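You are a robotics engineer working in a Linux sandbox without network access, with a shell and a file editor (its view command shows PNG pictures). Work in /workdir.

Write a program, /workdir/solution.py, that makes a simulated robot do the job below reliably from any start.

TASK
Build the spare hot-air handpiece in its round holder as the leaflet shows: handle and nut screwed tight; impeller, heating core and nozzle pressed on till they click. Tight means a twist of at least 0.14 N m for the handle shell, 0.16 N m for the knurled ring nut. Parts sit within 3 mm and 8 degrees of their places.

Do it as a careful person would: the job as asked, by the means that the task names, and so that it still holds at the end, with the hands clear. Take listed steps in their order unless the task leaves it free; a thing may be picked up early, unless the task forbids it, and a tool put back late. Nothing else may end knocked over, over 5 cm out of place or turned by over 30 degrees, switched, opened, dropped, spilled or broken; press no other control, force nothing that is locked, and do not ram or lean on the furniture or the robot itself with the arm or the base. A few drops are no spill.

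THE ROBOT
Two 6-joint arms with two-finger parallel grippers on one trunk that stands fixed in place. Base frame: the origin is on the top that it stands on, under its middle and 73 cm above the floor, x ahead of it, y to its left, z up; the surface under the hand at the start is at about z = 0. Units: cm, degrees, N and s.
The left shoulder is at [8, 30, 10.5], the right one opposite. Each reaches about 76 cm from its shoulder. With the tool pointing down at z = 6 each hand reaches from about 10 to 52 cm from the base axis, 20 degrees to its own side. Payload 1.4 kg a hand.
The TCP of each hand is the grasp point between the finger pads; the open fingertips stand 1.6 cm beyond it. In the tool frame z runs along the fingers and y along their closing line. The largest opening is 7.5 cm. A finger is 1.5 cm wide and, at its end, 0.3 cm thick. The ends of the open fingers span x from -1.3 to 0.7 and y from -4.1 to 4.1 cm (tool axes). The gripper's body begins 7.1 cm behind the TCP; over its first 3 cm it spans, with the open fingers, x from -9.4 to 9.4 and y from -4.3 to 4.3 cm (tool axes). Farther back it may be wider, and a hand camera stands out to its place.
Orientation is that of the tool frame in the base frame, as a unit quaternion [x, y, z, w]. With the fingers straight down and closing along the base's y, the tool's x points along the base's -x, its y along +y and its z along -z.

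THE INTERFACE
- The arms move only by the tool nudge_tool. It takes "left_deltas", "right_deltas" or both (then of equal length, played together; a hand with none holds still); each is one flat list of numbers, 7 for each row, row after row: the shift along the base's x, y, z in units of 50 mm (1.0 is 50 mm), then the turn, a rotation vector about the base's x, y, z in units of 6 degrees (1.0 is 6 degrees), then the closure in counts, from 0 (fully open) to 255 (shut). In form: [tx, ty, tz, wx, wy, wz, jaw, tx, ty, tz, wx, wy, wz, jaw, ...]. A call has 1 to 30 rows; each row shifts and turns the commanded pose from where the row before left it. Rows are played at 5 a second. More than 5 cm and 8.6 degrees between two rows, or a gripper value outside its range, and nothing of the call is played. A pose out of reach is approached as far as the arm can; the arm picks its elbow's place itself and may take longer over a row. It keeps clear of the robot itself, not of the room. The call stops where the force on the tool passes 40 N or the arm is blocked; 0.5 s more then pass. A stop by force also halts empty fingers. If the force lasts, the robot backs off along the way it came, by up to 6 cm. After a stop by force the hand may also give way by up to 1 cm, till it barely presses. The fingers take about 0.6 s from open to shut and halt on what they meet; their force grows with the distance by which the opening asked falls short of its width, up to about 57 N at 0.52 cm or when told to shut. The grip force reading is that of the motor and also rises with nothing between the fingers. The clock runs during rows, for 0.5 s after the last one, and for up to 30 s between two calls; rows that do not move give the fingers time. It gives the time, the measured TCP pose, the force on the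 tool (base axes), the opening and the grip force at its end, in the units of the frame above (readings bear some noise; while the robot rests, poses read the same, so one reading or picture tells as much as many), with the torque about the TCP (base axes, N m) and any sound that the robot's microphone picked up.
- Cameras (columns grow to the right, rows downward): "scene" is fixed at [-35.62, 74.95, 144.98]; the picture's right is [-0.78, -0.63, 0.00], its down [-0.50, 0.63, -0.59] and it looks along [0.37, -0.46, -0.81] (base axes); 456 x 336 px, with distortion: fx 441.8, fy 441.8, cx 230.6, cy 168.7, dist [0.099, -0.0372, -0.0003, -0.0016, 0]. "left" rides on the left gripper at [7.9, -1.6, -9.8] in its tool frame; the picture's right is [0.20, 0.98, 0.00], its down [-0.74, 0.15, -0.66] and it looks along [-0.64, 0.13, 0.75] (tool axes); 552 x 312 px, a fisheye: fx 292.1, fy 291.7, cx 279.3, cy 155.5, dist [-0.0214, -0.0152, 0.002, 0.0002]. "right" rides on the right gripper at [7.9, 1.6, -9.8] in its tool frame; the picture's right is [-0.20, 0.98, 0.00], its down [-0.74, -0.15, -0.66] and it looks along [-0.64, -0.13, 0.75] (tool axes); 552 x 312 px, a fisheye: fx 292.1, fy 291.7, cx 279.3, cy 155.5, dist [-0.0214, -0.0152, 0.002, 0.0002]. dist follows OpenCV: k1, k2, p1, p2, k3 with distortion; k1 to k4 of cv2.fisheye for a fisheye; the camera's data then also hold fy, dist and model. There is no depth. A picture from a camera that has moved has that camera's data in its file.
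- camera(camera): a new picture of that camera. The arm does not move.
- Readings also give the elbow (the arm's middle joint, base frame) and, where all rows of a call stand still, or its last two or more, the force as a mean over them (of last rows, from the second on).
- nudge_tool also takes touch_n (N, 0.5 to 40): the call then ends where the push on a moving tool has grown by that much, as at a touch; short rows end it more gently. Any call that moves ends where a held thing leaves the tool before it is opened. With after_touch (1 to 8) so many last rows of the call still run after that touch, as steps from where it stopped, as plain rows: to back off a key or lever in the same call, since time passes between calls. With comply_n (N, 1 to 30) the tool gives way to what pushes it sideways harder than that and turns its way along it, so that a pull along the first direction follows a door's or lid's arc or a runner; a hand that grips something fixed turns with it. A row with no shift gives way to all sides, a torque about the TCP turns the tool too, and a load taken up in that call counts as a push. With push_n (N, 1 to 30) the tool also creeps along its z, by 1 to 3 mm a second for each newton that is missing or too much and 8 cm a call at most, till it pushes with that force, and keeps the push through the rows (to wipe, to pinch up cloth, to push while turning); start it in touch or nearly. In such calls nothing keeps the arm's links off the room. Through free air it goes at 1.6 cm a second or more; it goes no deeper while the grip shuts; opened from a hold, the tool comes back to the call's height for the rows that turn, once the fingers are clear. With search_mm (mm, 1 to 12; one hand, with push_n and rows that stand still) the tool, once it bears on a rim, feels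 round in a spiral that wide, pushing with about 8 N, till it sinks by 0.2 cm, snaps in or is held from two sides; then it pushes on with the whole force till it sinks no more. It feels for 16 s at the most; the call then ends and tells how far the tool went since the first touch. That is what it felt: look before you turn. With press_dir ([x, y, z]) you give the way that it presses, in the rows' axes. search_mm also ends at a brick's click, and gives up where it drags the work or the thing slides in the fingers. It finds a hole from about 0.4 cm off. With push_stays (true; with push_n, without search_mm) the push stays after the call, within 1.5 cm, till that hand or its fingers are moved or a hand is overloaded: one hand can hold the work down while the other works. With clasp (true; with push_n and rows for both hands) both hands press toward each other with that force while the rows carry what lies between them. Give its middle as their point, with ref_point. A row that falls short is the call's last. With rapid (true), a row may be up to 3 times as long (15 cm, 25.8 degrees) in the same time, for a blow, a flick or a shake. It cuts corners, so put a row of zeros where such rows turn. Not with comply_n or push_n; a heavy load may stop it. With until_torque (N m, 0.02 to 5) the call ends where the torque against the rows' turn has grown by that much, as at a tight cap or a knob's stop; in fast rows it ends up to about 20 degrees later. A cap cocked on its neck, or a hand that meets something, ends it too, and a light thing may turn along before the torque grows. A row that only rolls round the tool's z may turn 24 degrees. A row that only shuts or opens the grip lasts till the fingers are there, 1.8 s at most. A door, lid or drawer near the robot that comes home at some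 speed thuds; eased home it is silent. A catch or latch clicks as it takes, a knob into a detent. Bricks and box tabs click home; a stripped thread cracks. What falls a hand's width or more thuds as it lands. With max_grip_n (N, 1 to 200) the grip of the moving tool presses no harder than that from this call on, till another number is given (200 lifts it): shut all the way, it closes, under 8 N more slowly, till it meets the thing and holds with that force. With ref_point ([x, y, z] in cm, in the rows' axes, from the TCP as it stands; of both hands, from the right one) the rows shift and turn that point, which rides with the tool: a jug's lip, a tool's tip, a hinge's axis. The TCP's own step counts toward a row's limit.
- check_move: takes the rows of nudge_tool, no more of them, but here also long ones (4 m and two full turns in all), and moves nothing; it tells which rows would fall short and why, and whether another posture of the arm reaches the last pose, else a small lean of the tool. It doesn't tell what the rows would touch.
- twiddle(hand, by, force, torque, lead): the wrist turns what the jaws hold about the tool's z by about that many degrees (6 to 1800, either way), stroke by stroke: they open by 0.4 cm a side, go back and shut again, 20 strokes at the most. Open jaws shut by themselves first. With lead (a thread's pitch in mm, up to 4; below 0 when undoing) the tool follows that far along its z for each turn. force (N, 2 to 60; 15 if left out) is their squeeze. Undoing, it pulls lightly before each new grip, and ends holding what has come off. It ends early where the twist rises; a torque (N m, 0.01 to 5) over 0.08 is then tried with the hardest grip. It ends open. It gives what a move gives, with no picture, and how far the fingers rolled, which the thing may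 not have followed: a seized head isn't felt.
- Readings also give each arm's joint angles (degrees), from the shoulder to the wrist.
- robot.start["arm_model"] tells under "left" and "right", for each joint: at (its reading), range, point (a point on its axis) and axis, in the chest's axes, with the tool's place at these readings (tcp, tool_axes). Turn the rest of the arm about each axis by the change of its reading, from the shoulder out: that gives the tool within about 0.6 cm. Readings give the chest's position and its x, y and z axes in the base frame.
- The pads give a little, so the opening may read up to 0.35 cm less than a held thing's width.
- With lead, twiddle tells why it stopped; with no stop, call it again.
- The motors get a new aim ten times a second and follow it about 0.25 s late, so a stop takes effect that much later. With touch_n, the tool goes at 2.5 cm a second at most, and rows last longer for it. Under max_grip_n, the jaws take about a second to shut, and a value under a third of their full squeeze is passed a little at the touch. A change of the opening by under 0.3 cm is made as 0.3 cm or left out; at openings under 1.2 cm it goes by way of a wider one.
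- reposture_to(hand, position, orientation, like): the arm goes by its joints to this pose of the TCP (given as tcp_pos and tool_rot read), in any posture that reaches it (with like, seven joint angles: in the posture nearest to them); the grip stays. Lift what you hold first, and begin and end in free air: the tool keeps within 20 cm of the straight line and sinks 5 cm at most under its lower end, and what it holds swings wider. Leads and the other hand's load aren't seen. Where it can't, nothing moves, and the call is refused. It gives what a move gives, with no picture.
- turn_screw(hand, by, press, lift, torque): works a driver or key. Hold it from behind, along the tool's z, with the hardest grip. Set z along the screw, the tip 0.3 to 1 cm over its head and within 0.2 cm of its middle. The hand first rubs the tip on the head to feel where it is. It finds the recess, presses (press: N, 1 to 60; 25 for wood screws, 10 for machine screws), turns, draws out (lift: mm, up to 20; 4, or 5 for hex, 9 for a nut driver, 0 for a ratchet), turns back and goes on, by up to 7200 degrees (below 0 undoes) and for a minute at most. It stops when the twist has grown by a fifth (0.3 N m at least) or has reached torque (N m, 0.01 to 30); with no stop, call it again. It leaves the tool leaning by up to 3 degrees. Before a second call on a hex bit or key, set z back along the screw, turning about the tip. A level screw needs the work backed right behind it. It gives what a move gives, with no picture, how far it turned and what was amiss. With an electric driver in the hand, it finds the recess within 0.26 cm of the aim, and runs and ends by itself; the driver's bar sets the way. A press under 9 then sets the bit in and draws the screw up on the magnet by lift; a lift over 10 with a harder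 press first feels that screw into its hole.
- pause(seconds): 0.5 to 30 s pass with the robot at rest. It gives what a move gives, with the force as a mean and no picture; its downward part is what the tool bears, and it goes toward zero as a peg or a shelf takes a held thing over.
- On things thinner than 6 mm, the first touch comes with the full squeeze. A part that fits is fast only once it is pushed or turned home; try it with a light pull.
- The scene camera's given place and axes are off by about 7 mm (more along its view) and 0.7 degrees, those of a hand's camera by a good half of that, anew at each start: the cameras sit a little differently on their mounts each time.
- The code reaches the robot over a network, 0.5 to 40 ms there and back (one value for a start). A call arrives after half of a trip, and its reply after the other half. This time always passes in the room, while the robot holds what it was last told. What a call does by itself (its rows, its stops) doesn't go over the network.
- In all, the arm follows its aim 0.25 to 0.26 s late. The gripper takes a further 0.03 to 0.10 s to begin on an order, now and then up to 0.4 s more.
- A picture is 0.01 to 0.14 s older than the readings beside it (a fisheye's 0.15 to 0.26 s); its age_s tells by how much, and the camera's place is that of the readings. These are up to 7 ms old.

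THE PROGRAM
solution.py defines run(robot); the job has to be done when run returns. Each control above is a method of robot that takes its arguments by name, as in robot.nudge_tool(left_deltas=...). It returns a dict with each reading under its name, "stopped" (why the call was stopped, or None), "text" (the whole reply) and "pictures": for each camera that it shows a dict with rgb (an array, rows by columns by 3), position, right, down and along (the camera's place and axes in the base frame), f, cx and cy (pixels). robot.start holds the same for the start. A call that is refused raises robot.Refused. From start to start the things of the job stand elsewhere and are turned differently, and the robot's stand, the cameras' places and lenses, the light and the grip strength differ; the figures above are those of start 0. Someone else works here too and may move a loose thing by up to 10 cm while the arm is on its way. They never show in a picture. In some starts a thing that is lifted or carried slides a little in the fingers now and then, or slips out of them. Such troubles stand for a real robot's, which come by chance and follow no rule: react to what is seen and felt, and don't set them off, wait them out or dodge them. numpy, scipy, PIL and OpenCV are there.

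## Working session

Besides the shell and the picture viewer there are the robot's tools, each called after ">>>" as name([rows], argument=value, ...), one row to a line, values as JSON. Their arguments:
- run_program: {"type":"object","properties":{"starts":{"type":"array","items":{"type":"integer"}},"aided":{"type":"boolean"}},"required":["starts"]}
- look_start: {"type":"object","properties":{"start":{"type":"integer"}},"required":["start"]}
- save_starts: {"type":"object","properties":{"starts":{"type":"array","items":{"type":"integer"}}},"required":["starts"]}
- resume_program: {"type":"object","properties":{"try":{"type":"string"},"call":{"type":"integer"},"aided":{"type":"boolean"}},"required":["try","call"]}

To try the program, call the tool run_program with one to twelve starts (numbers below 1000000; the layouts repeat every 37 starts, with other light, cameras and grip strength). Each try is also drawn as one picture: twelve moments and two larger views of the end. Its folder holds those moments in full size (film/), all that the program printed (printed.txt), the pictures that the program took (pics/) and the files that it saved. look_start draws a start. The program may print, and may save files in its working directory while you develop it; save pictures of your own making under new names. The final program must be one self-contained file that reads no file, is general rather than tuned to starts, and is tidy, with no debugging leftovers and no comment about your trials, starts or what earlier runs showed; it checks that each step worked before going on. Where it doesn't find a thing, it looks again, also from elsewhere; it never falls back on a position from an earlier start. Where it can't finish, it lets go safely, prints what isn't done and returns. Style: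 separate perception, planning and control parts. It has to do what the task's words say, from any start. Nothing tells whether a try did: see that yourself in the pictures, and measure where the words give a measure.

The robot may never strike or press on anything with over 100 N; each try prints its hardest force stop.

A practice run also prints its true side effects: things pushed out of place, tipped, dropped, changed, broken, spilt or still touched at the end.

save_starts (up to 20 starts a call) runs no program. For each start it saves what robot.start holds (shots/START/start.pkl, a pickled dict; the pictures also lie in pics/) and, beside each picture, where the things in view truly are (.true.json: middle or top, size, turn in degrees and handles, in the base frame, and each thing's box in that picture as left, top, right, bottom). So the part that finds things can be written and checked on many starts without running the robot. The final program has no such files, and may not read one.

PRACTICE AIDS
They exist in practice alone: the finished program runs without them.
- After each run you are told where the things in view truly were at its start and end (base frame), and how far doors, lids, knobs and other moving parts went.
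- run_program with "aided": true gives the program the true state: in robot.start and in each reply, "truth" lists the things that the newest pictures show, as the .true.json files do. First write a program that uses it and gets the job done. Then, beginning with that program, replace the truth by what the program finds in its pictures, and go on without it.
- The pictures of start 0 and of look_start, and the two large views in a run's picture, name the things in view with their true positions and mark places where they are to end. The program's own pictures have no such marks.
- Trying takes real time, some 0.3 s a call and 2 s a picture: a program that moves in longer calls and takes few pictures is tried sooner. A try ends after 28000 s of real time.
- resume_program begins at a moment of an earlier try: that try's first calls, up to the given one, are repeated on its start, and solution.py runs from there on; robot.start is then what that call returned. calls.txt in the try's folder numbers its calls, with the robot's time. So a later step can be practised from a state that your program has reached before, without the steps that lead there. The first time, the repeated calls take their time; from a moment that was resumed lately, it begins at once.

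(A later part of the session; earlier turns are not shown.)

```bash
cd /workdir; cat src/d_planning.py
```

```text
# ======================================================================================================================
# Planning: the leaflet's steps, grips, viewpoints and routes
# ======================================================================================================================

# Heights of a part's foot: at its mouth it begins to slide on or into its guide, at its rest it stops by itself,
# and at its seat it is home.
Step = namedtuple("Step", "name guide mouth rest seat finish")
STEPS = [
    Step("drum", "holder", 2.8, 0.8, 0.8, None),
    Step("motor", "drum", 2.3, 1.2, 1.2, None),
    Step("damper", "motor", 5.2, 2.2, 2.2, None),
    Step("impeller", "motor", 6.4, 5.42, 5.3, "click"),
    Step("handle", "drum", 4.8, 4.35, 3.85, "screw"),
    Step("sleeve", "handle", 16.05, 8.42, 8.42, None),
    Step("trim", "handle", 16.05, 13.42, 13.42, None),
    Step("core", "handle", 16.95, 16.2, 16.05, "click"),
    Step("mica", "core", 22.45, 17.05, 17.05, None),
    Step("barrel", "mica", 22.05, 16.05, 16.05, None),
    Step("insulator", "barrel", 23.45, 16.3, 16.3, None),
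    Step("nut", "barrel", 23.45, 15.45, 14.97, "screw"),
    Step("guard", "barrel", 23.45, 17.68, 17.68, None),
    Step("nozzle", "barrel", 23.45, 22.95, 22.8, "click"),
]
# The stretch of each part's height where the pads may take it.
WALLS = {"drum": (0, 3.15), "motor": (0, 3.95), "damper": (0, 2.8), "impeller": (0, 1.4), "handle": (4.8, 12.1),
         "sleeve": (0, 5), "trim": (0, 1.2), "core": (1.1, 6.3), "mica": (0, 5), "barrel": (0.3, 7.4),
         "insulator": (0, 0.8), "nut": (0, 2.45), "guard": (0, 3.2), "nozzle": (0, 1.35)}
SPINS = make_pose(rotation=about(2, np.arange(24) * 15 * DEG))
JOINT_ROOM, FINGER_ROOM, BACK_OFF, HOVER = 4 * DEG, 0.8, 5.0, 1.0

Transfer = namedtuple("Transfer", "cost side grip goal early")


def width_of(name):
    return 2 * SHAPES[name].radius_at(np.mean(WALLS[name]) - 0.1, np.mean(WALLS[name]) + 0.1)


def open_gap(name, room=FINGER_ROOM):
    return min(width_of(name) + 2 * room, OPEN_GAP)


class World:
    """All that the arms must keep clear of: the bench, the fixtures, the loose parts and what is built so far."""

    def __init__(self):
        self.loose, self.built, self.fixtures = {}, {}, []

    @property
    def bodies(self):
        return list(self.built.values()) + list(self.loose.values())

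    @property
    def top(self):
        return max(body.at(body.shape.height)[2] for body in self.built.values())

    def build(self, step, height):
        """Notes that the step's part is on the stack with its foot at this height."""
        guide = self.built[step.guide]
        body = Body(step.name, make_pose(np.r_[guide.foot[:2], height], self.built["holder"].pose[:3, :3]))
        self.built[step.name] = body.expect([0.03, 0.03, 0.04], 0.25 * DEG, 2 * DEG if step.name == "drum" else 1e-3, parent=guide)
        return body

    def distance(self, points, without=(), extra=()):
        flat = points.reshape(-1, 3)
        distance = flat[:, 2] - 0.05
        x, y, z = flat.T.copy()
        for body in [b for b in self.bodies if b.name not in without] + list(extra):
            middle, reach = body.middle, body.shape.reach + 3
            near = np.flatnonzero(np.abs(z - middle[2]) < reach)
            near = near[np.hypot(x[near] - middle[0], y[near] - middle[1]) < reach]
            distance[near] = np.minimum(distance[near], body.distance(flat[near]))
        for block in self.fixtures:
            distance = np.minimum(distance, block.distance(flat))
        return distance.reshape(points.shape[:-1])


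@functools.lru_cache(None)
def hand_skin(side, gap):
    """Points on a hand in tool axes, and the least room that each of them needs."""
    pieces = [(to_world(frame, hull.skin), need) for frame in finger_frames(gap)
              for hull, need in ((FINGER_TIP, 0.12), (FINGER_ROOT, 0.3))]
    pieces += [(hull.skin, 0.7) for hull in (HAND_BODY, HAND_WRIST, CAMERA_STALK, CAMERA_HEAD[side])]
    return np.vstack([p for p, _ in pieces]), np.concatenate([np.full(len(p), need) for p, need in pieces])


def link_spheres(frames):
    """The middles of spheres (of LINK_RADIUS) along the upper arm, the forearm and the wrist."""
    joints = frames[..., 1:5, :3, 3]
    share = np.linspace(0, 1, 6)[1:, None]
    return np.concatenate([joints[..., i:i + 1, :] * (1 - share) + joints[..., i + 1:i + 2, :] * share for i in range(3)], -2)


def hand_spheres(tools, side):
    y = CAMERA_MOUNT[side][1, 3]
    return to_world(tools, np.array([(-4.4, 0, -18), (-4.4, 0, -13), (8, y, -10.6), (3, 0, -11), (-1, 0, 0)] + [
        (x, s * y, z) for x, y, z in ((-1.5, 2.8, -8), (-7, 2.8, -8), (-2, 3, -3.5), (0, 2, 0)) for s in (1, -1)]))


def arm_spheres(calibration, q):
    frames = calibration.frames(q)
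    return np.concatenate([link_spheres(frames), hand_spheres(frames[..., 6, :, :], calibration.side)], -2)


LINK_RADIUS = 3.6


def arms_apart(spheres, other):
    """The room between an arm (many postures) and the spheres of the other arm."""
    squares = (spheres ** 2).sum(-1)[..., None] + (other ** 2).sum(-1) - 2 * spheres @ other.T
    return np.sqrt(np.maximum(squares.min((-1, -2)), 0)) - 2 * LINK_RADIUS


def posture_cost(calibration, tools):
    """What it costs to hold these tool poses: infinite out of reach, little with all joints far from their ends."""
    q = calibration.solve(tools)
    room = np.minimum(calibration.chain.room(q), 78 * DEG - np.abs(q[..., 4]))
    cost = (np.maximum(16 * DEG - room, 0) / (8 * DEG)) ** 2 + (q[..., 4] / (50 * DEG)) ** 2 + (q[..., 5] / (140 * DEG)) ** 2
    return np.where(room > JOINT_ROOM, cost, np.inf)


def crowding_cost(world, side, tools, gap, without=(), extra=()):
    """What it costs to have the hand at these poses: infinite in touch with something, nothing in the open."""
    points, needs = hand_skin(side, round(gap, 1))
    ratio = np.concatenate([(world.distance(to_world(batch, points), without, extra) / needs).min(-1)
                            for batch in np.array_split(tools, len(tools) // 500 + 1)])
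    return np.where(ratio >= 1, np.maximum(3 - ratio, 0) ** 2 * 0.6, np.inf)


def backed_off(tools, distance):
    return shifted(tools, -distance * tools[..., :3, 2])


def on_finger(points, margin):
    """Whether points (tool axes), seen along the closing line, lie within the fingers' outline grown by margin."""
    x, z = points[..., 0], points[..., 2]
    return (z < 1.56 + margin) & (x < 0.58 + margin) & (x > -0.67 - 0.855 * (1.55 - z) - 1.3 * margin)


@functools.lru_cache(None)
def grips_of(name):
    """Tool poses in the part's frame that pinch its wall, and their costs: less for a longer line of contact."""
    shape, (low, high) = SHAPES[name], WALLS[name]
    wall = np.arange(low + 0.025, high, 0.05)[:, None] * EZ
    wider = [(x * np.sqrt(r * r - width_of(name) ** 2 / 4), 0, h) for h in np.arange(0, shape.height, 0.1)
             for r in [shape.radius_at(h - 0.05, h + 0.05)] if r > width_of(name) / 2 + 0.15 for x in (-1, 0, 1)]
    heights = np.arange(high - 0.6, max(low - 1.0, -0.1), -0.4 if high - low < 3.5 else -0.8)
    grips, costs = [], []
    for pitch, height, depth in itertools.product(np.r_[-120:-40:15, -40:50:10, 50:121:10], heights, (1.25, 0.5)):
        grip = make_pose(rotation=about(1, -pitch * DEG) @ TOOL_DOWN) @ make_pose(-depth * EZ)
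        grip = shifted(grip, (height - to_world(grip, FINGER_TIP.corners[:2])[:, 2].min()) * EZ)
        lines = [to_local(grip, wall + error * EX) for error in (-0.15, 0.15)]
        contact = 0.05 * min((on_finger(line, 0) & (line[:, 2] > -1)).sum() for line in lines)
        if contact >= 0.3 and not (wider and on_finger(to_local(grip, np.array(wider)), 0.3).any()):
            grips.append(grip)
            costs.append(3 * max(1.5 - contact, 0) ** 2 + 0.3 * abs(pitch) / 90)
    return np.array(grips), np.array(costs)


def add_crowding(cost, world, side, tools, gap, **bodies):
    """The cost of each pose that is still possible, with its crowding if that is worse than the crowding so far."""
    crowding = np.full(cost.shape, np.inf)
    possible = np.isfinite(cost)
    if possible.any():
        crowding[possible] = crowding_cost(world, side, tools[possible], gap, **bodies)
    return crowding


def path_cost(world, calibration, mask, stations, **bodies):
    """The cost of passing these (tool poses, opening) stations, for the entries of the mask; no opening: reach only."""
    cost, worst = np.full(mask.shape, np.inf), np.zeros(mask.shape)
    cost[mask] = np.max([posture_cost(calibration, tools[mask]) for tools, _ in stations], 0)
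    for tools, gap in stations:
        if gap is not None:
            worst = np.maximum(worst, add_crowding(cost + worst, world, calibration.side, tools, gap, **bodies))
    return cost + worst


def pick_costs(world, calibration, body, mask):
    """For each grip and each spin about the part's axis, the cost of taking the part from, or setting it on, the bench."""
    tools, gap = body.pose @ SPINS @ grips_of(body.name)[0][:, None], open_gap(body.name)
    mask = mask & (tools[..., 2, 2] < -0.5) & (np.abs(tools[..., 2, 1]) < 0.3)
    stations = [(tools, gap), (backed_off(tools, 2), gap), (backed_off(tools, BACK_OFF), gap), (shifted(tools, 4 * EZ), None)]
    return path_cost(world, calibration, mask, stations, without=[body.name], extra=[body]) + 6 * tools[..., 2, 1] ** 2


def rest_pose(world, step):
    return shifted(world.built["holder"].pose, step.rest * EZ)


def place_costs(world, calibration, step, mask):
    """For each grip and spin, the cost of putting the part on the stack, and how far above its seat it is let go."""
    width = width_of(step.name)
    tools = rest_pose(world, step) @ SPINS @ grips_of(step.name)[0][:, None]
    above = shifted(tools, (world.top + HOVER - step.rest) * EZ)
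    base = path_cost(world, calibration, mask, [(above, width), (shifted(above, 0.7 * EZ), None)], without=[step.name])
    best, early = np.full(mask.shape, np.inf), np.zeros(mask.shape)
    for height in [h for h in (0, 0.3, 0.6, 1.0, 1.5) if h < 0.7 * (step.mouth - step.rest)]:
        low, gap = shifted(tools, height * EZ), open_gap(step.name, 0.45)
        stations = [(low, width), (low, gap), (backed_off(low, 2), gap), (backed_off(low, BACK_OFF), gap),
                    (shifted(low, (above - low)[..., :3, 3] / 2), width)]
        cost = 2.5 * height + np.maximum(base, path_cost(world, calibration, mask & np.isfinite(base) & (best > base + 2.5 * height),
                                                         stations, without=[step.name]))
        early, best = np.where(cost < best, height, early), np.minimum(cost, best)
    return best, early


def join(side, name, first, second, keyed, goal, early=None):
    """The cheapest transfer from tables of costs (grip by spin) for its two ends; a keyed part keeps its spin."""
    grips, costs = grips_of(name)
    total = costs[:, None, None] + first[:, :, None] + second[:, None, :]
    if keyed:
        total = np.where(np.eye(len(SPINS), dtype=bool), total, np.inf)
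    grip, start, end = np.unravel_index(total.argmin(), total.shape)
    return Transfer(total[grip, start, end], side, SPINS[start] @ grips[grip], goal @ SPINS[(end - start) % len(SPINS)],
                    0.0 if early is None else early[grip, end])


def plan_transfer(world, calibrations, step):
    """How to bring the step's part to the stack in one grip, if there is a way."""
    body, plans = world.loose[step.name], []
    for side, calibration in calibrations.items():
        picks = pick_costs(world, calibration, body, np.ones((len(grips_of(step.name)[0]), len(SPINS)), bool))
        mask = np.isfinite(picks) if step.name == "drum" else np.isfinite(picks).any(1)[:, None] & np.ones_like(picks, bool)
        if mask.any():
            places, early = place_costs(world, calibration, step, mask)
            plans.append(join(side, step.name, picks, places, step.name == "drum", rest_pose(world, step), early))
    return min(plans, key=lambda plan: plan.cost, default=Transfer(np.inf, *[None] * 4))


def plan_strokes(world, calibrations, body):
    """How to screw a part on: the cost, the arm, and its tool poses in the part's frame from a stroke's start to its end."""
    grips, grip_costs = grips_of(body.name)
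    tools, gap, plans = body.pose @ SPINS @ grips[:, None], open_gap(body.name, 0.55), []
    for side, calibration in calibrations.items():
        stations = [(shifted(tools, -0.3 * EZ), gap), (backed_off(tools, 2), gap), (backed_off(tools, BACK_OFF), gap)]
        costs = path_cost(world, calibration, tools[..., 2, 2] < -0.2, stations, without=[body.name], extra=[body])
        for count in range(3, 10):
            spans = (np.arange(len(SPINS))[:, None] - np.arange(count)) % len(SPINS)
            rolls = np.abs(np.diff(calibration.solve(tools)[..., 5][:, spans], axis=2)).max(2)
            total = np.where(rolls < 1, costs[:, spans].mean(2) + grip_costs[:, None] + 24 / count, np.inf)
            grip, first = np.unravel_index(total.argmin(), total.shape)
            plans.append((total[grip, first], side, SPINS[spans[first]] @ grips[grip]))
    return min(plans, key=lambda plan: plan[0])


def plan_press(world, calibrations, body):
    """How to press a part home with a stiff arm: the cost, the arm, and its tool pose in the part's frame."""
    grips, grip_costs = grips_of(body.name)
    tools, gap, plans = body.pose @ SPINS @ grips[:, None], open_gap(body.name, 0.55), []
    for side, calibration in calibrations.items():
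        stations = [(shifted(tools, -0.2 * EZ), gap), (backed_off(tools, 2), gap), (backed_off(tools, 3.5), gap)]
        costs = path_cost(world, calibration, tools[..., 2, 2] < -0.2, stations, without=[body.name], extra=[body])
        chain, q = calibration.chain, calibration.solve(tools)
        bent = q + 28 * chain.levers(q, EZ) / chain.STIFFNESS
        total = np.where(chain.room(bent) > DEG, costs + grip_costs[:, None] + 25 * chain.softness(q, EZ), np.inf)
        grip, spin = np.unravel_index(total.argmin(), total.shape)
        plans.append((total[grip, spin], side, SPINS[spin] @ grips[grip]))
    return min(plans, key=lambda plan: plan[0])


def viewpoints(calibration, target, distances, elevations):
    """Reachable tool poses whose camera has the target in the clear part of its picture, with their costs and eyes."""
    grid = np.array(list(itertools.product(np.arange(24) * 15, elevations, np.arange(18) * 20, (-22, 0, 22)))) * DEG
    toward = about(2, grid[:, 0]) @ about(1, np.pi / 2 + grid[:, 1])
    rotation = toward @ about(2, grid[:, 2]) @ about(0, -9 * DEG) @ about(1, grid[:, 3])
    cameras = np.concatenate([make_pose(target - d * toward[:, :, 2], rotation) for d in distances])
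    tools = cameras @ inverse(calibration.mount)
    cost = posture_cost(calibration, tools) + 0.2 * np.tile(grid[:, 3] != 0, len(distances))
    reachable = np.isfinite(cost)
    return tools[reachable], cost[reachable], cameras[reachable, :3, 3]


def room_for(world, calibration, q, gap, other, load=None):
    """The room round an arm in these postures: from the things, from the other arm's spheres, and round its load."""
    frames = calibration.frames(q)
    tools, links = frames[:, 6], link_spheres(frames)
    points = hand_skin(calibration.side, round(gap, 1))[0][::3]
    points = points if load is None else np.vstack([points, load])
    room = np.minimum(world.distance(to_world(tools, points)).min(1), world.distance(links[:, 2:]).min(1) - LINK_RADIUS + 1)
    return np.minimum(room, arms_apart(np.concatenate([links, hand_spheres(tools, calibration.side)], 1), other) - 1)


JOINT_LEVERS = np.array([40, 35, 30, 24, 20, 13.0])


def between(a, b, spacing):
    count = int(np.linalg.norm((b - a) * JOINT_LEVERS) / spacing) + 1
    return a + (b - a) * np.linspace(0, 1, count + 1)[:, None]


def via_postures(calibration, start, goal, count, generator):
    """Postures that a route may pass: the two ends raised and drawn in, and blends of them at carrying height."""
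    share = generator.choice([0.0, 1.0, 0.25, 0.5, 0.75], (count, 1), p=[0.26, 0.26, 0.16, 0.16, 0.16])
    tools = calibration.tool(start + share * (goal - start))
    outward = unit((tools[:, :3, 3] - calibration.chain.base) * (1, 1, 0))
    size = generator.uniform(0.15, 1, (count, 1))
    shift = size * (generator.uniform(-3, 22, (count, 1)) * EZ + generator.uniform(-22, 6, (count, 1)) * outward
                    + generator.normal(0, 4, (count, 1)) * np.cross(EZ, outward))
    lean = turn(size * generator.uniform(-0.2, 0.8, (count, 1)) * np.cross(outward, EZ))
    q = calibration.solve(make_pose(tools[:, :3, 3] + shift, lean @ tools[:, :3, :3]))
    return q[(calibration.chain.room(q) > JOINT_ROOM) & (np.abs(q[:, 4]) < 75 * DEG)]


def plan_route(room, calibration, start, goal):
    """Corners, in joint angles, of a free route; near its ends it may be as close to things as the ends are."""
    ends = np.array([start, goal])
    end_room = np.minimum(room(ends) - 0.25, 2.0)

    def free(q, margin):
        away = np.linalg.norm((q[:, None] - ends) * JOINT_LEVERS, axis=2)
        return room(q) > np.minimum((end_room + 0.12 * away).min(1), margin)

    generator = np.random.default_rng(0)
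    for count, margin in ((0, 2.5), (150, 2.5), (500, 1.5)):
        vias = via_postures(calibration, start, goal, count, generator) if count else ends[:0]
        nodes = np.vstack([ends, vias[free(vias, margin + 0.5)]]) if len(vias) else ends
        lengths = np.linalg.norm((nodes[:, None] - nodes) * JOINT_LEVERS, axis=2) + 4
        passed = set()
        for _ in range(400):
            before = dijkstra(lengths, indices=0, return_predecessors=True)[1]
            if before[1] < 0:
                break
            path = [1]
            while path[0] != 0:
                path.insert(0, before[path[0]])
            for a, b in zip(path, path[1:]):
                if (a, b) not in passed and not free(between(nodes[a], nodes[b], 1.5), margin).all():
                    lengths[a, b] = lengths[b, a] = 0
                    break
                passed.add((a, b))
            else:
                return nodes[path]
    return None


def plan_view(world, calibration, q_now, gap, target, others, hands=(), across=None, distances=(17, 21, 26, 31, 37),
              elevations=(5, 18, 32, 46)):
    """Postures, best first, from which an arm's camera sees the target.

    others are spheres to keep clear of, hands the (tool, opening, side) of a hand that may hide the target,
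    and across is a direction that the line of sight should be square to.
    """
    tools, cost, eyes = viewpoints(calibration, target, distances, elevations)
    sight, q = unit(target - eyes), calibration.solve(tools)
    cost = cost + np.linalg.norm(target - eyes, axis=1) / 7 + np.linalg.norm((q - q_now) * JOINT_LEVERS, axis=1) / 100
    if across is not None:
        cost = cost + 7 * (sight @ unit(across)) ** 2
    order = np.argsort(cost)[:1500]
    order = order[room_for(world, calibration, q[order], gap, others) > 3.2][:60]
    ring = target + 1.2 * np.vstack([heading(np.arange(6) * np.pi / 3) + h * EZ for h in (-0.5, 0.5)])
    for i in order:
        hidden = hand_hides(tools[i], gap, eyes[i], ring, 0.1)
        for tool, opening, side in hands:
            hidden |= hand_hides(tool, opening, eyes[i], ring, 0.1, side)
        cost[i] += 6 * hidden.mean()
    return q[order[np.argsort(cost[order])]]


def parked(calibration):
    """The posture of an arm that is not needed: drawn in, high, and turned a little outward."""
    outward = np.sign(calibration.chain.base[1]) * 20 * DEG
    return calibration.solve(make_pose(calibration.chain.base + 21 * heading(outward) + 20 * EZ,
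                                       about(2, outward) @ about(1, -22 * DEG) @ TOOL_DOWN))
```

```bash
cd /workdir; cat src/e_control.py src/f_job.py
```

```text
# ======================================================================================================================
# Control: the arms, and the job done with them
# ======================================================================================================================

class Setback(Exception):
    """A move or a step did not turn out as planned."""


class Arm:
    """One arm: its newest readings, and moves that aim at true poses."""

    BACKLASH = np.array([0.12, 0, 0, 0.05, 0.04, 0]) * DEG

    def __init__(self, rig, side):
        self.rig, self.side = rig, side
        chain = Chain(rig.robot.start["arm_model"][side], np.array([0, 0, rig.robot.start["chest position"][2]]))
        self.chain, self.calibration = chain, Calibration(chain, side)
        self.motors, self.command, self.slack, self.jaw = None, None, np.zeros(6), 0.0
        self.held = self.grip = self.free_lead = None

    def read(self, reply):
        rotation = Rotation.from_quat(reply[self.side + "_tool_rot"]).as_matrix()
        self.reading = make_pose(reply[self.side + "_tcp_pos"], rotation)
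        self.passes(self.chain.solve(self.reading))
        self.gap = reply[self.side + "_finger_gap"]
        self.force, self.torque = (np.array(reply[self.side + key]) for key in ("_contact_force", "_wrist_torque"))

    def passes(self, motors):
        """The joints trail their motors by the backlash, on the side that they came from."""
        if self.motors is not None:
            self.slack = np.clip(self.slack - (motors - self.motors), -self.BACKLASH, self.BACKLASH)
        self.motors = motors

    @property
    def q(self):
        return self.motors + self.slack

    @property
    def tool(self):
        return self.calibration.tool(self.q)

    @property
    def lead(self):
        """How far the command is ahead of the motors: the joints are springs, so this is what pushes."""
        return self.command - self.motors

    @property
    def load(self):
        """The pose of the held part."""
        return self.tool @ inverse(self.grip)

    @property
    def push(self):
        """The force with which the fingertips press down, counted from the last tare."""
        return (self.lead - self.free_lead) @ self.chain.levers(self.motors, EZ) / self.chain.softness(self.motors, EZ)

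    def tare(self):
        self.free_lead = self.lead

    def lead_for(self, push):
        """The further lead that makes the fingertips press straight down with this force."""
        return push * self.chain.levers(self.motors, EZ) / self.chain.STIFFNESS

    def relax(self):
        """Takes off whatever push has built up since the last tare."""
        count = int(np.linalg.norm((self.lead - self.free_lead) * JOINT_LEVERS) / 1.5) + 1
        self.play([self.motors] * count, rests=1, lead=self.free_lead)

    def play(self, postures, rests=0, lead=None, **options):
        """Plays one row for each posture, then so many rows at rest. The lead stays, or changes evenly to a new one."""
        leads = np.linspace(self.lead, self.lead if lead is None else lead, len(postures) + 1)[1:]
        commands = np.vstack([self.command, np.reshape(postures, (-1, 6)) + leads])
        commands = np.vstack([commands] + [commands[-1]] * rests)
        poses = self.chain.tool(commands)
        twists = [twist_between(a, b) for a, b in zip(poses, poses[1:])]
        for first in range(0, len(twists), 30):
            rows = [float(x) for twist in twists[first:first + 30] for x in (*twist[:3] / 5, *twist[3:] / (6 * DEG), self.jaw)]
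            for posture in postures[first:first + 30][:-1]:
                self.passes(posture)
            reply = self.rig.call("nudge_tool", **{self.side + "_deltas": rows}, **options)
            self.command = self.motors if reply["stopped"] else commands[min(first + 30, len(twists))]
            if reply["stopped"]:
                break
        return reply

    def follow(self, corners, speed=1.0):
        """Moves through these postures in free air, starting and ending gently."""
        dense = np.vstack([between(a, b, 0.3) for a, b in zip([self.motors] + list(corners[1:-1]), corners[1:])])
        tools = self.chain.tool(dense)
        turns = np.linalg.norm(tools[1:, :3, :3] - tools[:-1, :3, :3], axis=(1, 2)) / np.sqrt(2)
        steps = np.maximum(np.linalg.norm(np.diff(tools[:, :3, 3], axis=0), axis=1) / 4.0, turns / (7.5 * DEG))
        length = np.r_[0, np.cumsum(steps + 1e-6)] / speed
        count = int(length[-1]) + 3
        pace = np.minimum(np.minimum(np.arange(count), np.arange(count)[::-1]) + 1, 3)
        stations = np.cumsum(pace) / pace.sum() * length[-1]
        reply = self.play(np.stack([np.interp(stations, length, joint) for joint in dense.T], 1))
        if reply["stopped"]:
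            raise Setback(f"the {self.side} arm was stopped on its way: {reply['stopped']}")

    def trace(self, tools, **options):
        """Moves the tool through these true poses, one a row."""
        postures = self.calibration.solve(np.array(tools)) - self.calibration.solve(self.tool) + self.motors
        if self.chain.room(postures).min() < min(0.5 * DEG, self.chain.room(self.motors) - 0.5 * DEG):
            raise Setback(f"a pose is out of the {self.side} arm's reach")
        return self.play(postures, **options)

    def slide(self, tool, step=1.5, **options):
        """Moves the tool straight to a true pose, by at most step a row."""
        start = self.tool
        twist = twist_between(start, tool)
        count = int(max(np.linalg.norm(twist[:3]) / step, np.linalg.norm(twist[3:]) / (5 * DEG))) + 1
        return self.trace([nudged(start, twist * (i + 1) / count) for i in range(count)], **options)

    def circle(self, centre, angle, **options):
        """Takes the tool round an upright axis."""
        angles = np.linspace(0, angle, int(abs(angle) / (7 * DEG)) + 2)[1:]
        return self.trace(make_pose(centre, about(2, angles)) @ make_pose(-centre) @ self.tool, **options)

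    def settle(self, tool, tolerance=0.1, point=np.zeros(3), tries=8):
        """Corrects the pose until a point (tool axes) is within the tolerance of its place; height counts half."""
        for _ in range(tries):
            now = self.tool
            miss = (to_world(tool, point) - to_world(now, point))[0] * (1, 1, 0.5)
            if np.linalg.norm(miss) < tolerance and np.linalg.norm(twist_between(now, tool)[3:]) < 0.5 * DEG + 4 * DEG * tolerance:
                return True
            if self.slide(tool)["stopped"]:
                break
        return False

    def open_to(self, gap):
        self.jaw = float(np.clip(255 * (1 - gap / OPEN_GAP), 0, 255))
        return self.play([], rests=2)

    def shut(self, force):
        self.jaw = 255.0
        return self.play([], rests=4, max_grip_n=force)


class Rig:
    """The robot: its two arms, their cameras, and the calls that reach it."""

    def __init__(self, robot):
        self.robot, self.sounds = robot, []
        self.arms = {side: Arm(self, side) for side in SIDES}
        for arm in self.arms.values():
            arm.read(robot.start)
            arm.command = arm.motors
            arm.tare()
        self.calibrations = {side: arm.calibration for side, arm in self.arms.items()}

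    def call(self, control, **arguments):
        reply = getattr(self.robot, control)(**arguments)
        for arm in self.arms.values():
            arm.read(reply)
        self.sounds += [line for line in reply["text"].splitlines() if line.startswith("heard")]
        return reply

    def other(self, arm):
        return self.arms[SIDES[arm.side == SIDES[0]]]

    def picture(self, arm):
        other = self.other(arm)
        data = self.robot.camera(camera=arm.side)["pictures"][arm.side]
        return Picture(data, arm.calibration, arm.gap, arm.slack, (other.calibration, other.q, other.gap))


GRIP_FORCE = {"drum": 25, "motor": 25, "damper": 15, "impeller": 25, "handle": 40, "sleeve": 15, "trim": 20, "core": 30,
              "mica": 15, "barrel": 25, "insulator": 15, "nut": 25, "guard": 20, "nozzle": 30}
# The pads slip at about 0.4 N m under the screwing grip, which makes it a torque limiter.
SCREWING_GRIP, TIGHT_TORQUE, PRESSING_GRIP, HARDEST_PRESS = 25, 0.28, 50, 32
# Where to try next, relative to the place seen, when a part lands on a rim.
PECKS = np.vstack([np.zeros((2, 3)), 0.1 * heading(np.arange(6) * 2.1 + np.arange(6) // 3), 0.2 * heading(np.arange(8) * 2.36)])


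class Job:
    """The steps of the leaflet, each done by sight and checked."""

    def __init__(self, robot):
        self.rig, self.world = Rig(robot), World()
        self.arms = self.rig.arms

    def note(self, *words):
        pass

    def travel(self, arm, goals):
        """Takes the arm to the first of these postures to which there is a free route."""
        other = self.rig.other(arm)
        spheres = arm_spheres(other.calibration, other.q)
        load = None if arm.held is None else to_world(inverse(arm.grip), arm.held.shape.skin())
        for goal in np.atleast_2d(goals)[:4]:
            corners = plan_route(lambda q: room_for(self.world, arm.calibration, q, arm.gap, spheres, load),
                                 arm.calibration, arm.q, goal)
            if corners is not None:
                return arm.follow(corners)
        raise Setback(f"there is no free way for the {arm.side} arm")

    def park(self, arm):
        goal = parked(arm.calibration)
        if np.abs(arm.q - goal).max() > 3 * DEG:
            self.travel(arm, goal)

    def approach(self, arm, body, grip, gap, distance=BACK_OFF):
        """Brings the open hand to stand off from a grip, and takes a picture from there."""
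        self.park(self.rig.other(arm))
        self.travel(arm, arm.calibration.solve(backed_off(body.pose @ grip, distance)))
        arm.open_to(gap)
        return self.rig.picture(arm)

    def close_in(self, arm, tool):
        """Slides the open fingers round a part."""
        arm.slide(backed_off(tool, 1.8), touch_n=10)
        arm.settle(backed_off(tool, 1.6), 0.15)
        arm.tare()
        arm.slide(backed_off(tool, 0.3), 0.5, touch_n=10)
        arm.settle(tool, 0.06)

    def pinch(self, arm, name, force):
        arm.shut(force)
        if not -0.45 < arm.gap - width_of(name) < 0.2:
            raise Setback(f"the fingers did not close on the {name}")

    def take(self, arm, body, grip):
        picture = self.approach(arm, body, grip, open_gap(body.name))
        before = body.pose
        body.expect([0.3, 0.3, 0.03], [0.3 * DEG, 0.3 * DEG, 5 * DEG], 5 * DEG if body.name == "drum" else 1e-3)
        adjust([picture], [body], [b for b in self.world.bodies if b is not body], play=1.5)
        self.note("take", body.name, picture, body, twist_between(before, body.pose))
        seen = arm.tool @ inverse(picture.tool) @ body.pose
        self.close_in(arm, seen @ grip)
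        self.pinch(arm, body.name, GRIP_FORCE[body.name])
        in_hand = inverse(arm.tool) @ seen
        in_hand[:3, :3] = swing(in_hand[:3, 2], unit(in_hand[:3, 2] * (1, 0, 1))) @ in_hand[:3, :3]
        in_hand[1, 3] = 0
        arm.held, arm.grip = self.world.loose.pop(body.name), inverse(in_hand)
        self.note("gripped", arm.gap, width_of(body.name), twist_between(seen @ grip, arm.tool))
        arm.slide(shifted(arm.tool, 3.5 * EZ), 1.0)

    def watch(self, arm, tools, target):
        """Brings the other hand's camera to where it sees the target from the side while the arm works there."""
        watcher = self.rig.other(arm)
        spheres = np.vstack([arm_spheres(arm.calibration, arm.calibration.solve(tool)) for tool in tools])
        eye = (tools[0] @ arm.calibration.mount)[:3, 3]
        self.travel(watcher, plan_view(self.world, watcher.calibration, watcher.q, watcher.gap, target, spheres,
                                       [(tools[0], arm.gap, arm.side)], (target - eye) * (1, 1, 0)))

    def measure(self, arm, step):
        """Finds the held part and the stack in both cameras. Gives the guide's pose as the arm's readings would have it."""
        pictures = [self.rig.picture(arm), self.rig.picture(self.rig.other(arm))]
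        own, part, (holder, *stack) = pictures[0], arm.held, self.world.built.values()
        part.pose = own.tool @ inverse(arm.grip)
        for picture in pictures:
            register(picture, [holder] + stack, [part])
        part.pose = own.tool @ inverse(arm.grip)
        find_in_hand(pictures, part, own.tool, stack)
        part.expect([0.15, 0.03, 0.15], [0.7 * DEG, 3 * DEG, 0.7 * DEG], 2 * DEG if part.name == "drum" else 1e-3,
                    own.tool[:3, :3], own.tool[:3, 3], own)
        adjust(pictures, [part] + stack, [holder] + list(self.world.loose.values()), (2, 1.5, 1, 1), play=2)
        arm.grip = inverse(part.pose) @ own.tool
        self.note("measure", part.name, pictures, part, self.world.built[step.guide])
        return arm.tool @ inverse(own.tool) @ self.world.built[step.guide].pose

    def aim(self, arm, step, guide, height):
        """The tool pose that has the held part's foot at this height on the guide's axis."""
        now = arm.load
        rotation = guide[:3, :3] if step.name == "drum" else swing(now[:3, 2], guide[:3, 2]) @ now[:3, :3]
        return make_pose(guide[:3, 3] + guide[:3, 2] * (height - guide[2, 3]) / guide[2, 2], rotation) @ arm.grip

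    def hover(self, arm, step, guide, height, tolerance):
        arm.settle(self.aim(arm, step, guide, height), tolerance, inverse(arm.grip)[:3, 3])

    def bring(self, arm, step, plan):
        """Carries the held part over the stack, and lines it up just above its mouth."""
        above = self.world.top + HOVER
        tools = [shifted(plan.goal, (h - step.rest) * EZ) @ arm.grip for h in (step.mouth + 0.4, above, step.rest)]
        self.travel(arm, arm.calibration.solve(tools[1]))
        self.watch(arm, tools + [backed_off(tools[2], BACK_OFF)], self.world.built["holder"].at(step.mouth + 0.2))
        guide = self.measure(arm, step)
        self.hover(arm, step, guide, above - 0.2, 0.1)
        arm.slide(self.aim(arm, step, guide, step.mouth + 0.6), 0.6, touch_n=8)
        self.hover(arm, step, guide, step.mouth + 0.4, 0.06)

    def descend(self, arm, step, guide, goal):
        """Lowers the held part along the guide until it is at the goal or meets resistance."""
        arm.tare()
        for _ in range(30):
            height = arm.load[2, 3]
            entering = height > step.mouth - 0.5
            if height < goal + 0.05 or arm.push > (1.5 if height < step.rest + 0.2 else 2.5 if entering else 5):
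                break
            stride = 0.5 if entering or arm.push > 1.5 else 1.5
            if arm.slide(self.aim(arm, step, guide, max(height - stride, goal - 0.15)), 0.5, rests=1)["stopped"]:
                break
        self.note("   down", arm.load[2, 3], to_local(guide, arm.load[:3, 3])[:2] * 10, arm.push, arm.force)
        arm.relax()

    def lower(self, arm, step, early):
        """Slides the held part home; where it lands on an edge, lifts it, looks again and tries a little to the side."""
        height = step.mouth
        for peck in PECKS:
            guide = shifted(self.measure(arm, step), peck)
            self.hover(arm, step, guide, height + 0.25, 0.04)
            self.descend(arm, step, guide, step.rest + (early or -0.3))
            height = arm.load[2, 3]
            if height < step.rest + early + 0.25:
                return
            self.hover(arm, step, guide, height + 0.4, 0.1)
        raise Setback(f"the {step.name} does not slide home")

    def let_go(self, arm, name, distance=BACK_OFF):
        arm.open_to(open_gap(name, 0.45))
        arm.held = None
        arm.slide(backed_off(arm.tool, distance), 1.0)

    def height_on_stack(self, arm, step):
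        """How high the step's part sits, as the cameras see it against the rest of the stack."""
        pictures = [self.rig.picture(self.rig.other(arm)), self.rig.picture(arm)]
        part = self.world.built[step.name]
        holder, *rest = [body for body in self.world.built.values() if body is not part]
        for picture in pictures:
            register(picture, [holder] + rest, [part])
        rises = np.arange(step.seat - 0.3, step.mouth + 0.3, 0.05) - part.foot[2]
        best_pose(pictures, part, shifted(part.pose, rises[:, None] * part.axis), 0.04 * np.minimum(np.abs(rises), 1), rest)
        part.expect([0.04, 0.04, 0.3], 1 * DEG, 3 * DEG if part.name == "drum" else 1e-3, parent=part.parent)
        adjust(pictures, rest + [part], [holder], (2, 1.5, 1), play=2)
        self.note("measure", step.name + "_done", pictures, part, part.parent)
        return part.foot[2]

    def regrip(self, arm, body, grip, distance):
        """Puts the open fingers round a part on the stack. Gives its pose as the arm's readings would have it."""
        picture = self.approach(arm, body, grip, open_gap(body.name, 0.55), distance)
        holder, *stack = self.world.built.values()
        register(picture, [holder] + stack)
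        adjust([picture], stack, [holder], (2, 1.5, 1), play=2)
        self.note("take", body.name, picture, body, np.zeros(6))
        seen = arm.tool @ inverse(picture.tool) @ make_pose(body.foot, swing(body.axis, EZ) @ body.pose[:3, :3])
        self.close_in(arm, seen @ grip)
        return seen

    def press(self, step):
        """Presses a part straight down, harder and harder, until it clicks."""
        body = self.world.built[step.name]
        cost, side, grip = plan_press(self.world, self.rig.calibrations, body)
        self.note("PRESS", cost, side, (body.pose @ grip)[:3, 2])
        if not np.isfinite(cost):
            raise Setback(f"no hand can press the {step.name}")
        arm = self.arms[side]
        self.regrip(arm, body, grip, 3.5)
        self.pinch(arm, step.name, PRESSING_GRIP)
        arm.tare()
        start, self.rig.sounds = arm.tool, []
        for _ in range(HARDEST_PRESS // 3):
            sunk = start[2, 3] - arm.tool[2, 3]
            drift = arm.calibration.solve(shifted(start, -sunk * EZ)) - arm.calibration.solve(arm.tool)
            reply = arm.play([arm.motors + 0.7 * drift] * 2, rests=2, lead=arm.lead + arm.lead_for(3))
            self.note("   press", twist_between(start, arm.tool), arm.push, arm.force)
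            if self.rig.sounds or reply["stopped"] or sunk > 1.5:
                break
        arm.relax()
        clicked = any("snap" in sound or "click" in sound for sound in self.rig.sounds)
        self.let_go(arm, step.name, 3.5)
        if not clicked:
            raise Setback(f"the {step.name} did not click")
        return arm

    def screw(self, step):
        """Turns a part clockwise, stroke by stroke, until the pads slip on it."""
        body = self.world.built[step.name]
        cost, side, grips = plan_strokes(self.world, self.rig.calibrations, body)
        self.note("STROKES", cost, side, len(grips), (body.pose @ grips[0])[:3, 2])
        if not np.isfinite(cost):
            raise Setback(f"no hand can turn the {step.name}")
        arm, span, tight = self.arms[side], (len(grips) - 1) * 15 * DEG, 0
        seen = self.regrip(arm, body, grips[0], BACK_OFF)
        for stroke in range(int(5 * 2 * np.pi / span)):
            self.pinch(arm, step.name, SCREWING_GRIP)
            arm.tare()
            arm.circle(seen[:3, 3], -span / (1 + tight), rests=3, lead=arm.lead + arm.lead_for(2))
            self.note("   stroke", stroke, arm.torque, arm.force, arm.gap, arm.tool[2, 3])
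            tight = (tight + 1) * (arm.torque[2] > TIGHT_TORQUE)
            arm.relax()
            if tight == 2:
                return self.let_go(arm, step.name) or arm
            arm.open_to(open_gap(step.name, 0.55))
            start = shifted(seen, -min(0.2 * (stroke + 1) * span / (2 * np.pi), 0.3) * EZ) @ grips[0]
            arm.circle(seen[:3, 3], wrap(azimuth(start[:3, 1]) - azimuth(arm.tool[:3, 1])))
            arm.settle(start, 0.1)
        raise Setback(f"the {step.name} does not come tight")

    def put_on(self, step):
        plan = plan_transfer(self.world, self.rig.calibrations, step)
        self.note("PLAN", step.name, plan.cost, plan.side, plan.early, plan.grip[:3, 3], plan.grip[:3, 2])
        arm = self.arms[plan.side]
        self.take(arm, self.world.loose[step.name], plan.grip)
        self.bring(arm, step, plan)
        self.lower(arm, step, plan.early)
        self.world.build(step, step.rest)
        self.let_go(arm, step.name)
        return arm

    def do(self, step):
        arm = self.put_on(step)
        self.note("HEIGHT", self.height_on_stack(arm, step), step.rest)
        self.world.build(step, step.rest)
        if step.finish:
            arm = self.press(step) if step.finish == "click" else self.screw(step)
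            self.world.build(step, step.seat)
            self.watch(arm, [arm.tool], self.world.built[step.name].foot)
            self.note("HEIGHT", self.height_on_stack(arm, step), step.seat)
            self.world.build(step, step.seat)
```

```bash
cd /workdir; cat dev/lib.py dev/aid.py dev/mk.py dev/m2.py dev/m1.py; ls runs/021_start1 | head -60
```

```text
import glob, pickle, sys
for _f in sorted(glob.glob('/workdir/src/[a-e]_*.py')): exec(compile(open(_f).read(),_f,'exec'))
np.set_printoptions(precision=2,suppress=True,linewidth=200)
LONG={'drum':'blower drum','motor':'blower motor','damper':'yellow damper ring','impeller':'white impeller','handle':'handle shell','sleeve':'blue grip sleeve','trim':'red trim ring','core':'ceramic heating core','mica':'mica sleeve','barrel':'steel barrel','insulator':'orange insulating ring','nut':'knurled ring nut','guard':'perforated heat guard','nozzle':'brass nozzle'}
SHORT={v:k for k,v in LONG.items()}
def truth_pose(t):
    y,ti=np.radians([t['yaw'],t['tilt']]); c=np.array(t['centre'],float)
    if t['tilt']<45: R=about(2,y-np.pi/2)
    else: R=about(2,y)@about(1,ti)
    if t['name']=='blower drum': c=c-R[:,0]
    return make_pose(c-R[:,2]*t['size'][2]/2,R)
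def grid(ims,nc):
    h=max(i.shape[0] for i in ims); w=max(i.shape[1] for i in ims)
    ims=[np.pad(i,((0,h-i.shape[0]),(0,w-i.shape[1]),(0,0))) for i in ims]
    while len(ims)%nc: ims.append(np.zeros_like(ims[0]))
    return np.vstack([np.hstack(ims[i:i+nc]) for i in range(0,len(ims),nc)])
def draw(pic,bodies,sc=1.5,around=None,size=300,half=None,gamma=0.75,text=None,others=()):
    if around is None: M=np.array([[-sc,0,551*sc],[0,-sc,311*sc]]); wh=(int(552*sc),int(312*sc))
    else:
        uv=pic.project(around); sc=size/2/(half*292/np.linalg.norm(around-pic.eye)); M=np.array([[-sc,0,uv[0]*sc+size/2],[0,-sc,uv[1]*sc+size/2]]); wh=(size,size)
    im=cv2.warpAffine((255*(pic.rgb[...,::-1]/255.)**gamma).astype('u1'),M,wh,flags=cv2.INTER_CUBIC)
    for k,o in enumerate(outlines_of([pic],bodies,others)):
        col=(255,0,255) if o.body is bodies[0] else (255,255,0)
        for u in o.place()[1]: cv2.circle(im,tuple(((M[:,:2]@u+M[:,2])*16).astype(int)),12,col,-1,cv2.LINE_AA,4)
    if text: cv2.putText(im,text,(3,14),0,0.5,(0,255,255),1)
    return im
def include(f):
    exec(compile(open('/workdir/dev/'+f).read().split("\nif __name__")[0],f,'exec'),globals())
def plot(series,w=500,h=220,title='',x=None):
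    im=np.full((h,w,3),255,'u1'); S=[np.asarray(s,float) for s in series]
    lo=min(np.nanmin(s) for s in S); hi=max(np.nanmax(s) for s in S)+1e-9
    cols=[(0,0,220),(0,150,0),(220,0,0),(0,150,200),(150,0,150),(100,100,100)]
    Y=lambda v:h-10-(v-lo)/(hi-lo)*(h-30)
    cv2.line(im,(0,int(Y(0))),(w,int(Y(0))),(200,200,200))
    for s,c in zip(S,cols*3):
        xx=np.arange(len(s)) if x is None else np.asarray(x)
        P=np.c_[5+(xx-xx.min())/(np.ptp(xx)+1e-9)*(w-10),Y(s)]
        cv2.polylines(im,[(P*16).astype('i4')],False,c,1,cv2.LINE_AA,4)
    cv2.putText(im,'%s [%.2f, %.2f]'%(title,lo,hi),(3,13),0,0.45,(0,0,0),1); return im

import pickle, time
np.set_printoptions(precision=2,suppress=True,linewidth=220)
#LIB
T0=time.time()
LOG=open('log.txt','w')
def log(*a):
    print(*a,file=LOG,flush=True)
def fmt(x):
    if isinstance(x,np.ndarray) and x.shape==(6,): return str(x*np.r_[[10]*3,[1/DEG]*3])
    if isinstance(x,float): return '%.2f'%x
    return str(x)
class Spy:
    def __init__(s,robot): s.r=robot; s.start=robot.start; s.Refused=robot.Refused; s.truth={}; s.n=0; s.upd(robot.start); s.last=robot.start
    def upd(s,r):
        for t in r.get('truth') or []: s.truth[SHORT.get(t['name'],t['name'])]=t
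        s.seen=[SHORT.get(t['name']) for t in r.get('truth') or []]
    def __getattr__(s,k):
        def f(**kw):
            r=getattr(s.r,k)(**kw); s.n+=1; s.upd(r)
            if k!='camera':
                s.last=r
                extra=[l for l in r['text'].split('\n') if not l.startswith(('t:','left_','right_','chest','left joints allow','right joints allow','stops so far')) and l.strip()]
                if extra or r['stopped']: log('   [call %d %s]'%(s.n,k),{a:b for a,b in kw.items() if 'deltas' not in a},'STOP:',r['stopped'],'|',' / '.join(extra)[:400])
            return r
        return f
NPIC=[0]
def note(self,kind,*w):
    spy=self.rig.robot
    def tr(b):
        t=spy.truth.get(b.name)
        if t is None or b.name not in spy.seen: return b.name+' (no truth)'
        T=truth_pose(t); m=T[:3,3]+T[:3,2]*b.shape.height/2
        return '%s z %.2f tilt %.1f/%s err %s'%(b.name,b.foot[2],angle_between(b.axis,EZ)/DEG,t['tilt'],((b.middle-m)*10).round(1))
    head='%d t=%.0f w=%.0f %s'%(spy.n,spy.last['t'],time.time()-T0,kind)
    if kind=='take':
        n,p,b,tw=w; log(head,tr(b),'moved',fmt(tw),'play',fmt(p.play),'sup %.2f'%Outline(p,b).support())
        cv2.imwrite('v%03d_take_%s.jpg'%(spy.n,n),draw(p,[b],around=b.middle,half=b.shape.reach*1.5,size=400))
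    elif kind=='measure':
        n,ps,b,g=w; log(head,tr(b),'|',tr(g),'| rel',to_local(g.pose,b.foot)*10,'sup',np.array([[o.support() if o.count else -1 for x in (b,g) for o in [Outline(p,x,[b]+list(self.world.built.values()))]] for p in ps]).ravel(),'ang %.1f'%(angle_between(b.axis,g.axis)/DEG),'play',fmt(ps[0].play),fmt(ps[1].play))
        B=[b]+[x for x in self.world.built.values() if x is not b]
        cv2.imwrite('v%03d_meas_%s.jpg'%(spy.n,n),np.hstack([draw(p,bb,around=b.foot,half=4.5,size=400) for p in ps for bb in (B,[])]))
    else: log(head,*[fmt(x) for x in w])
Job.note=note
def fixtures(W,hy,xl=50.5):
    for x,y in ((xl,hy-2),(39.7,hy-51)):
        R=about(1,27*DEG); W.fixtures.append(Block(make_pose(np.array([x,y,0])+R@[5,0,15],R),(5,21,15)))
    W.fixtures.append(Block(make_pose((26.5,hy-40.5,0.9)),(4,5,.9)))
    for y in (30,-30): W.fixtures.append(Block(make_pose((6,y,4)),(4.5,4.5,4)))
    W.fixtures.append(Block(make_pose((-1,0,40)),(4,4,40)))
def save_state(job,name):
    st=dict(loose={n:b.pose for n,b in job.world.loose.items()},built={n:b.pose for n,b in job.world.built.items()},
      arms={s:(a.calibration.values,a.jaw,a.slack,a.held and a.held.name,a.grip) for s,a in job.arms.items()},fix=[(f.pose,f.half) for f in job.world.fixtures])
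    pickle.dump(st,open('state_%s.pkl'%name,'wb')); log('== state',name,'call',job.rig.robot.n)
def load_state(job,st):
    job.world.loose={n:Body(n,np.array(p)) for n,p in st['loose'].items()}
    job.world.built={}
    for n,p in st['built'].items(): add_built(job,Body(n,np.array(p)))
    job.world.fixtures=[Block(np.array(p),h) for p,h in st['fix']]
    for s,(v,jaw,slack,held,grip) in st['arms'].items():
        a=job.arms[s]; a.calibration.values=np.array(v); a.jaw=jaw; a.slack=np.array(slack)
        if held: a.grip=np.array(grip); a.held=Body(held,a.tool@inverse(a.grip))
def add_built(job,b):
    if b.name=='holder': job.world.built[b.name]=b; return
    step=[s for s in STEPS if s.name==b.name][0]
    job.world.build(step,step.seat if abs(b.foot[2]-step.seat)<=abs(b.foot[2]-step.rest)+.1 else step.rest)
def truths(job,names):
    t=job.rig.robot.truth
    return ' | '.join('%s %s foot %.2f tilt %s yaw %s'%(n,t[n]['centre'],t[n]['centre'][2]-t[n]['size'][2]/2,t[n]['tilt'],t[n]['yaw']) for n in names)
# usage: mk.py main.py [state.pkl]  -> builds solution.py for development
import sys,glob,pickle,numpy as np
src=''.join(open(f).read() for f in sorted(glob.glob('/workdir/src/[a-f]_*.py')))
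lib=open('/workdir/dev/lib.py').read(); lib=lib[lib.index('LONG='):lib.index('def include')]
aid=open('/workdir/dev/aid.py').read().replace('#LIB',lib)
def plain(x):
    if isinstance(x,np.ndarray): return x.tolist()
    if isinstance(x,dict): return {k:plain(v) for k,v in x.items()}
    if isinstance(x,(list,tuple)): return [plain(v) for v in x]
    if isinstance(x,np.generic): return x.item()
    return x
st='STATE=%r\n'%(plain(pickle.load(open(sys.argv[2],'rb'))) if len(sys.argv)>2 else None)
open('/workdir/solution.py','w').write(src+aid+st+open(sys.argv[1]).read())

PECKS=PECKS[:3]
def run(robot):
    job=Job(Spy(robot)); load_state(job,STATE)
    step=STEPS[13]
    arm=job.put_on(step); job.height_on_stack(arm,step); log('TRUTH',truths(job,[step.name])); save_state(job,'nozzle_on')
    job.world.build(step,step.rest)
    try: arm=job.press(step)
    except Setback as e: log(e)
    job.watch(arm,[arm.tool],job.world.built[step.name].foot); job.height_on_stack(arm,step); log('TRUTH',truths(job,[step.name]))
    for a in job.arms.values(): job.park(a)
def height(arm): return (arm.tool@inverse(arm.grip))[2,3]
def probe(job,arm,step,guide,to,dz=0.3,fmax=10):
    h=height(arm)
    for _ in range(40):
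        h=max(h-dz,to); now=arm.tool; aim=job.aim(arm,step,guide,height(arm)-dz)
        r=arm.slide(aim,rests=3)
        foot=(arm.tool@inverse(arm.grip))
        log('    want %.2f foot z %.2f lat %s F %s T %s gap %.2f'%(h,foot[2,3],to_local(guide,foot[:3,3])[:2]*10,arm.force,arm.torque,arm.gap))
        if abs(arm.force[2])>fmax or r['stopped'] or foot[2,3]<to+0.05: break
        h=max(h,to+1e-3)
def check(job,arm,name):
    ps=[job.rig.picture(arm),job.rig.picture(job.rig.other(arm))]; b=job.world.built[name]
    adjust(ps,list(job.world.built.values())[1:],[job.world.built['holder']]+list(job.world.loose.values()),play=2)
    job.note('measure',name+'_done',ps,b,job.world.built[[s.guide for s in STEPS if s.name==name][0]])

def look(job,arm,name):
    job.rig.picture(job.rig.other(arm)); t=job.rig.robot.truth
    return '%s %s yaw %s tilt %s | drum %s yaw %s tilt %s'%(name,t[name]['centre'],t[name]['yaw'],t[name]['tilt'],t['drum']['centre'],t['drum']['yaw'],t['drum']['tilt'])
def ratchet(job,name,forces,lim=0.25):
    b=job.world.built[name]
    cost,side,tools=plan_strokes(job.world,job.rig.calibrations,b); arm=job.arms[side]; tools=b.pose@tools
    log('STROKES',cost,side,len(tools),tools[0][:3,2],tools[0][:3,3])
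    job.watch(arm,[tools[0],tools[len(tools)//2],tools[-1],backed_off(tools[0],5)],b.at(0.5))
    arm.open_to(open_gap(name,0.55))
    job.travel(arm,arm.calibration.solve(backed_off(tools[0],BACK_OFF)))
    arm.slide(tools[0]); 
    def arc(t0,ang,dz,**kw):
        n=int(abs(ang)/7.5+.99); c=make_pose(b.foot); now=arm.tool
        P=np.array([shifted(c@make_pose(rotation=about(2,ang*DEG*(i+1)/n))@inverse(c)@now,dz*(i+1)/n*EZ) for i in range(n)])
        return arm.play(arm.calibration.solve(P)-arm.calibration.solve(now)+arm.motors,**kw)
    span=15*(len(tools)-1)
    for k,force in enumerate(forces):
        arm.settle(tools[0],0.08); arm.shut(force)
        for part in range(3):
            t0=arm.tool; r=arc(t0,-span/3,-0.05,rests=3)
            log('  stroke',k,part,'turned %.1f'%(twist_between(t0,arm.tool)[5]/DEG),'F',arm.force,'T',arm.torque,'grip',force,r[side+'_grasp_force'],look(job,arm,name))
            if abs(arm.torque[2])>lim: break
        arm.open_to(open_gap(name,0.55))
        if part<2: break
        arc(None,azimuth(tools[0][:3,1]@about(2,azimuth(arm.tool[:3,1])))/DEG,0)
def run(robot):
    job=Job(Spy(robot)); load_state(job,STATE)
    for n,z in (('drum',0.8),('handle',3.85)):
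        b=job.world.built[n]; b.pose=make_pose((32.98,3.97,z),about(2,np.pi)); add_built(job,b)
    arm=job.arms['left']; arm.open_to(4.6); arm.slide(backed_off(arm.tool,5))
    job.park(arm)
    ratchet(job,'handle',[8,12,20,25,32,40,60],5)
calls.txt
film
film.png
log.txt
pics
printed.txt
solution.py
state_nozzle_on.pkl
v004_take_nozzle.jpg
v016_meas_nozzle.jpg
v021_meas_nozzle.jpg
v033_meas_nozzle_done.jpg
v037_take_nozzle.jpg
v065_meas_nozzle_done.jpg
```

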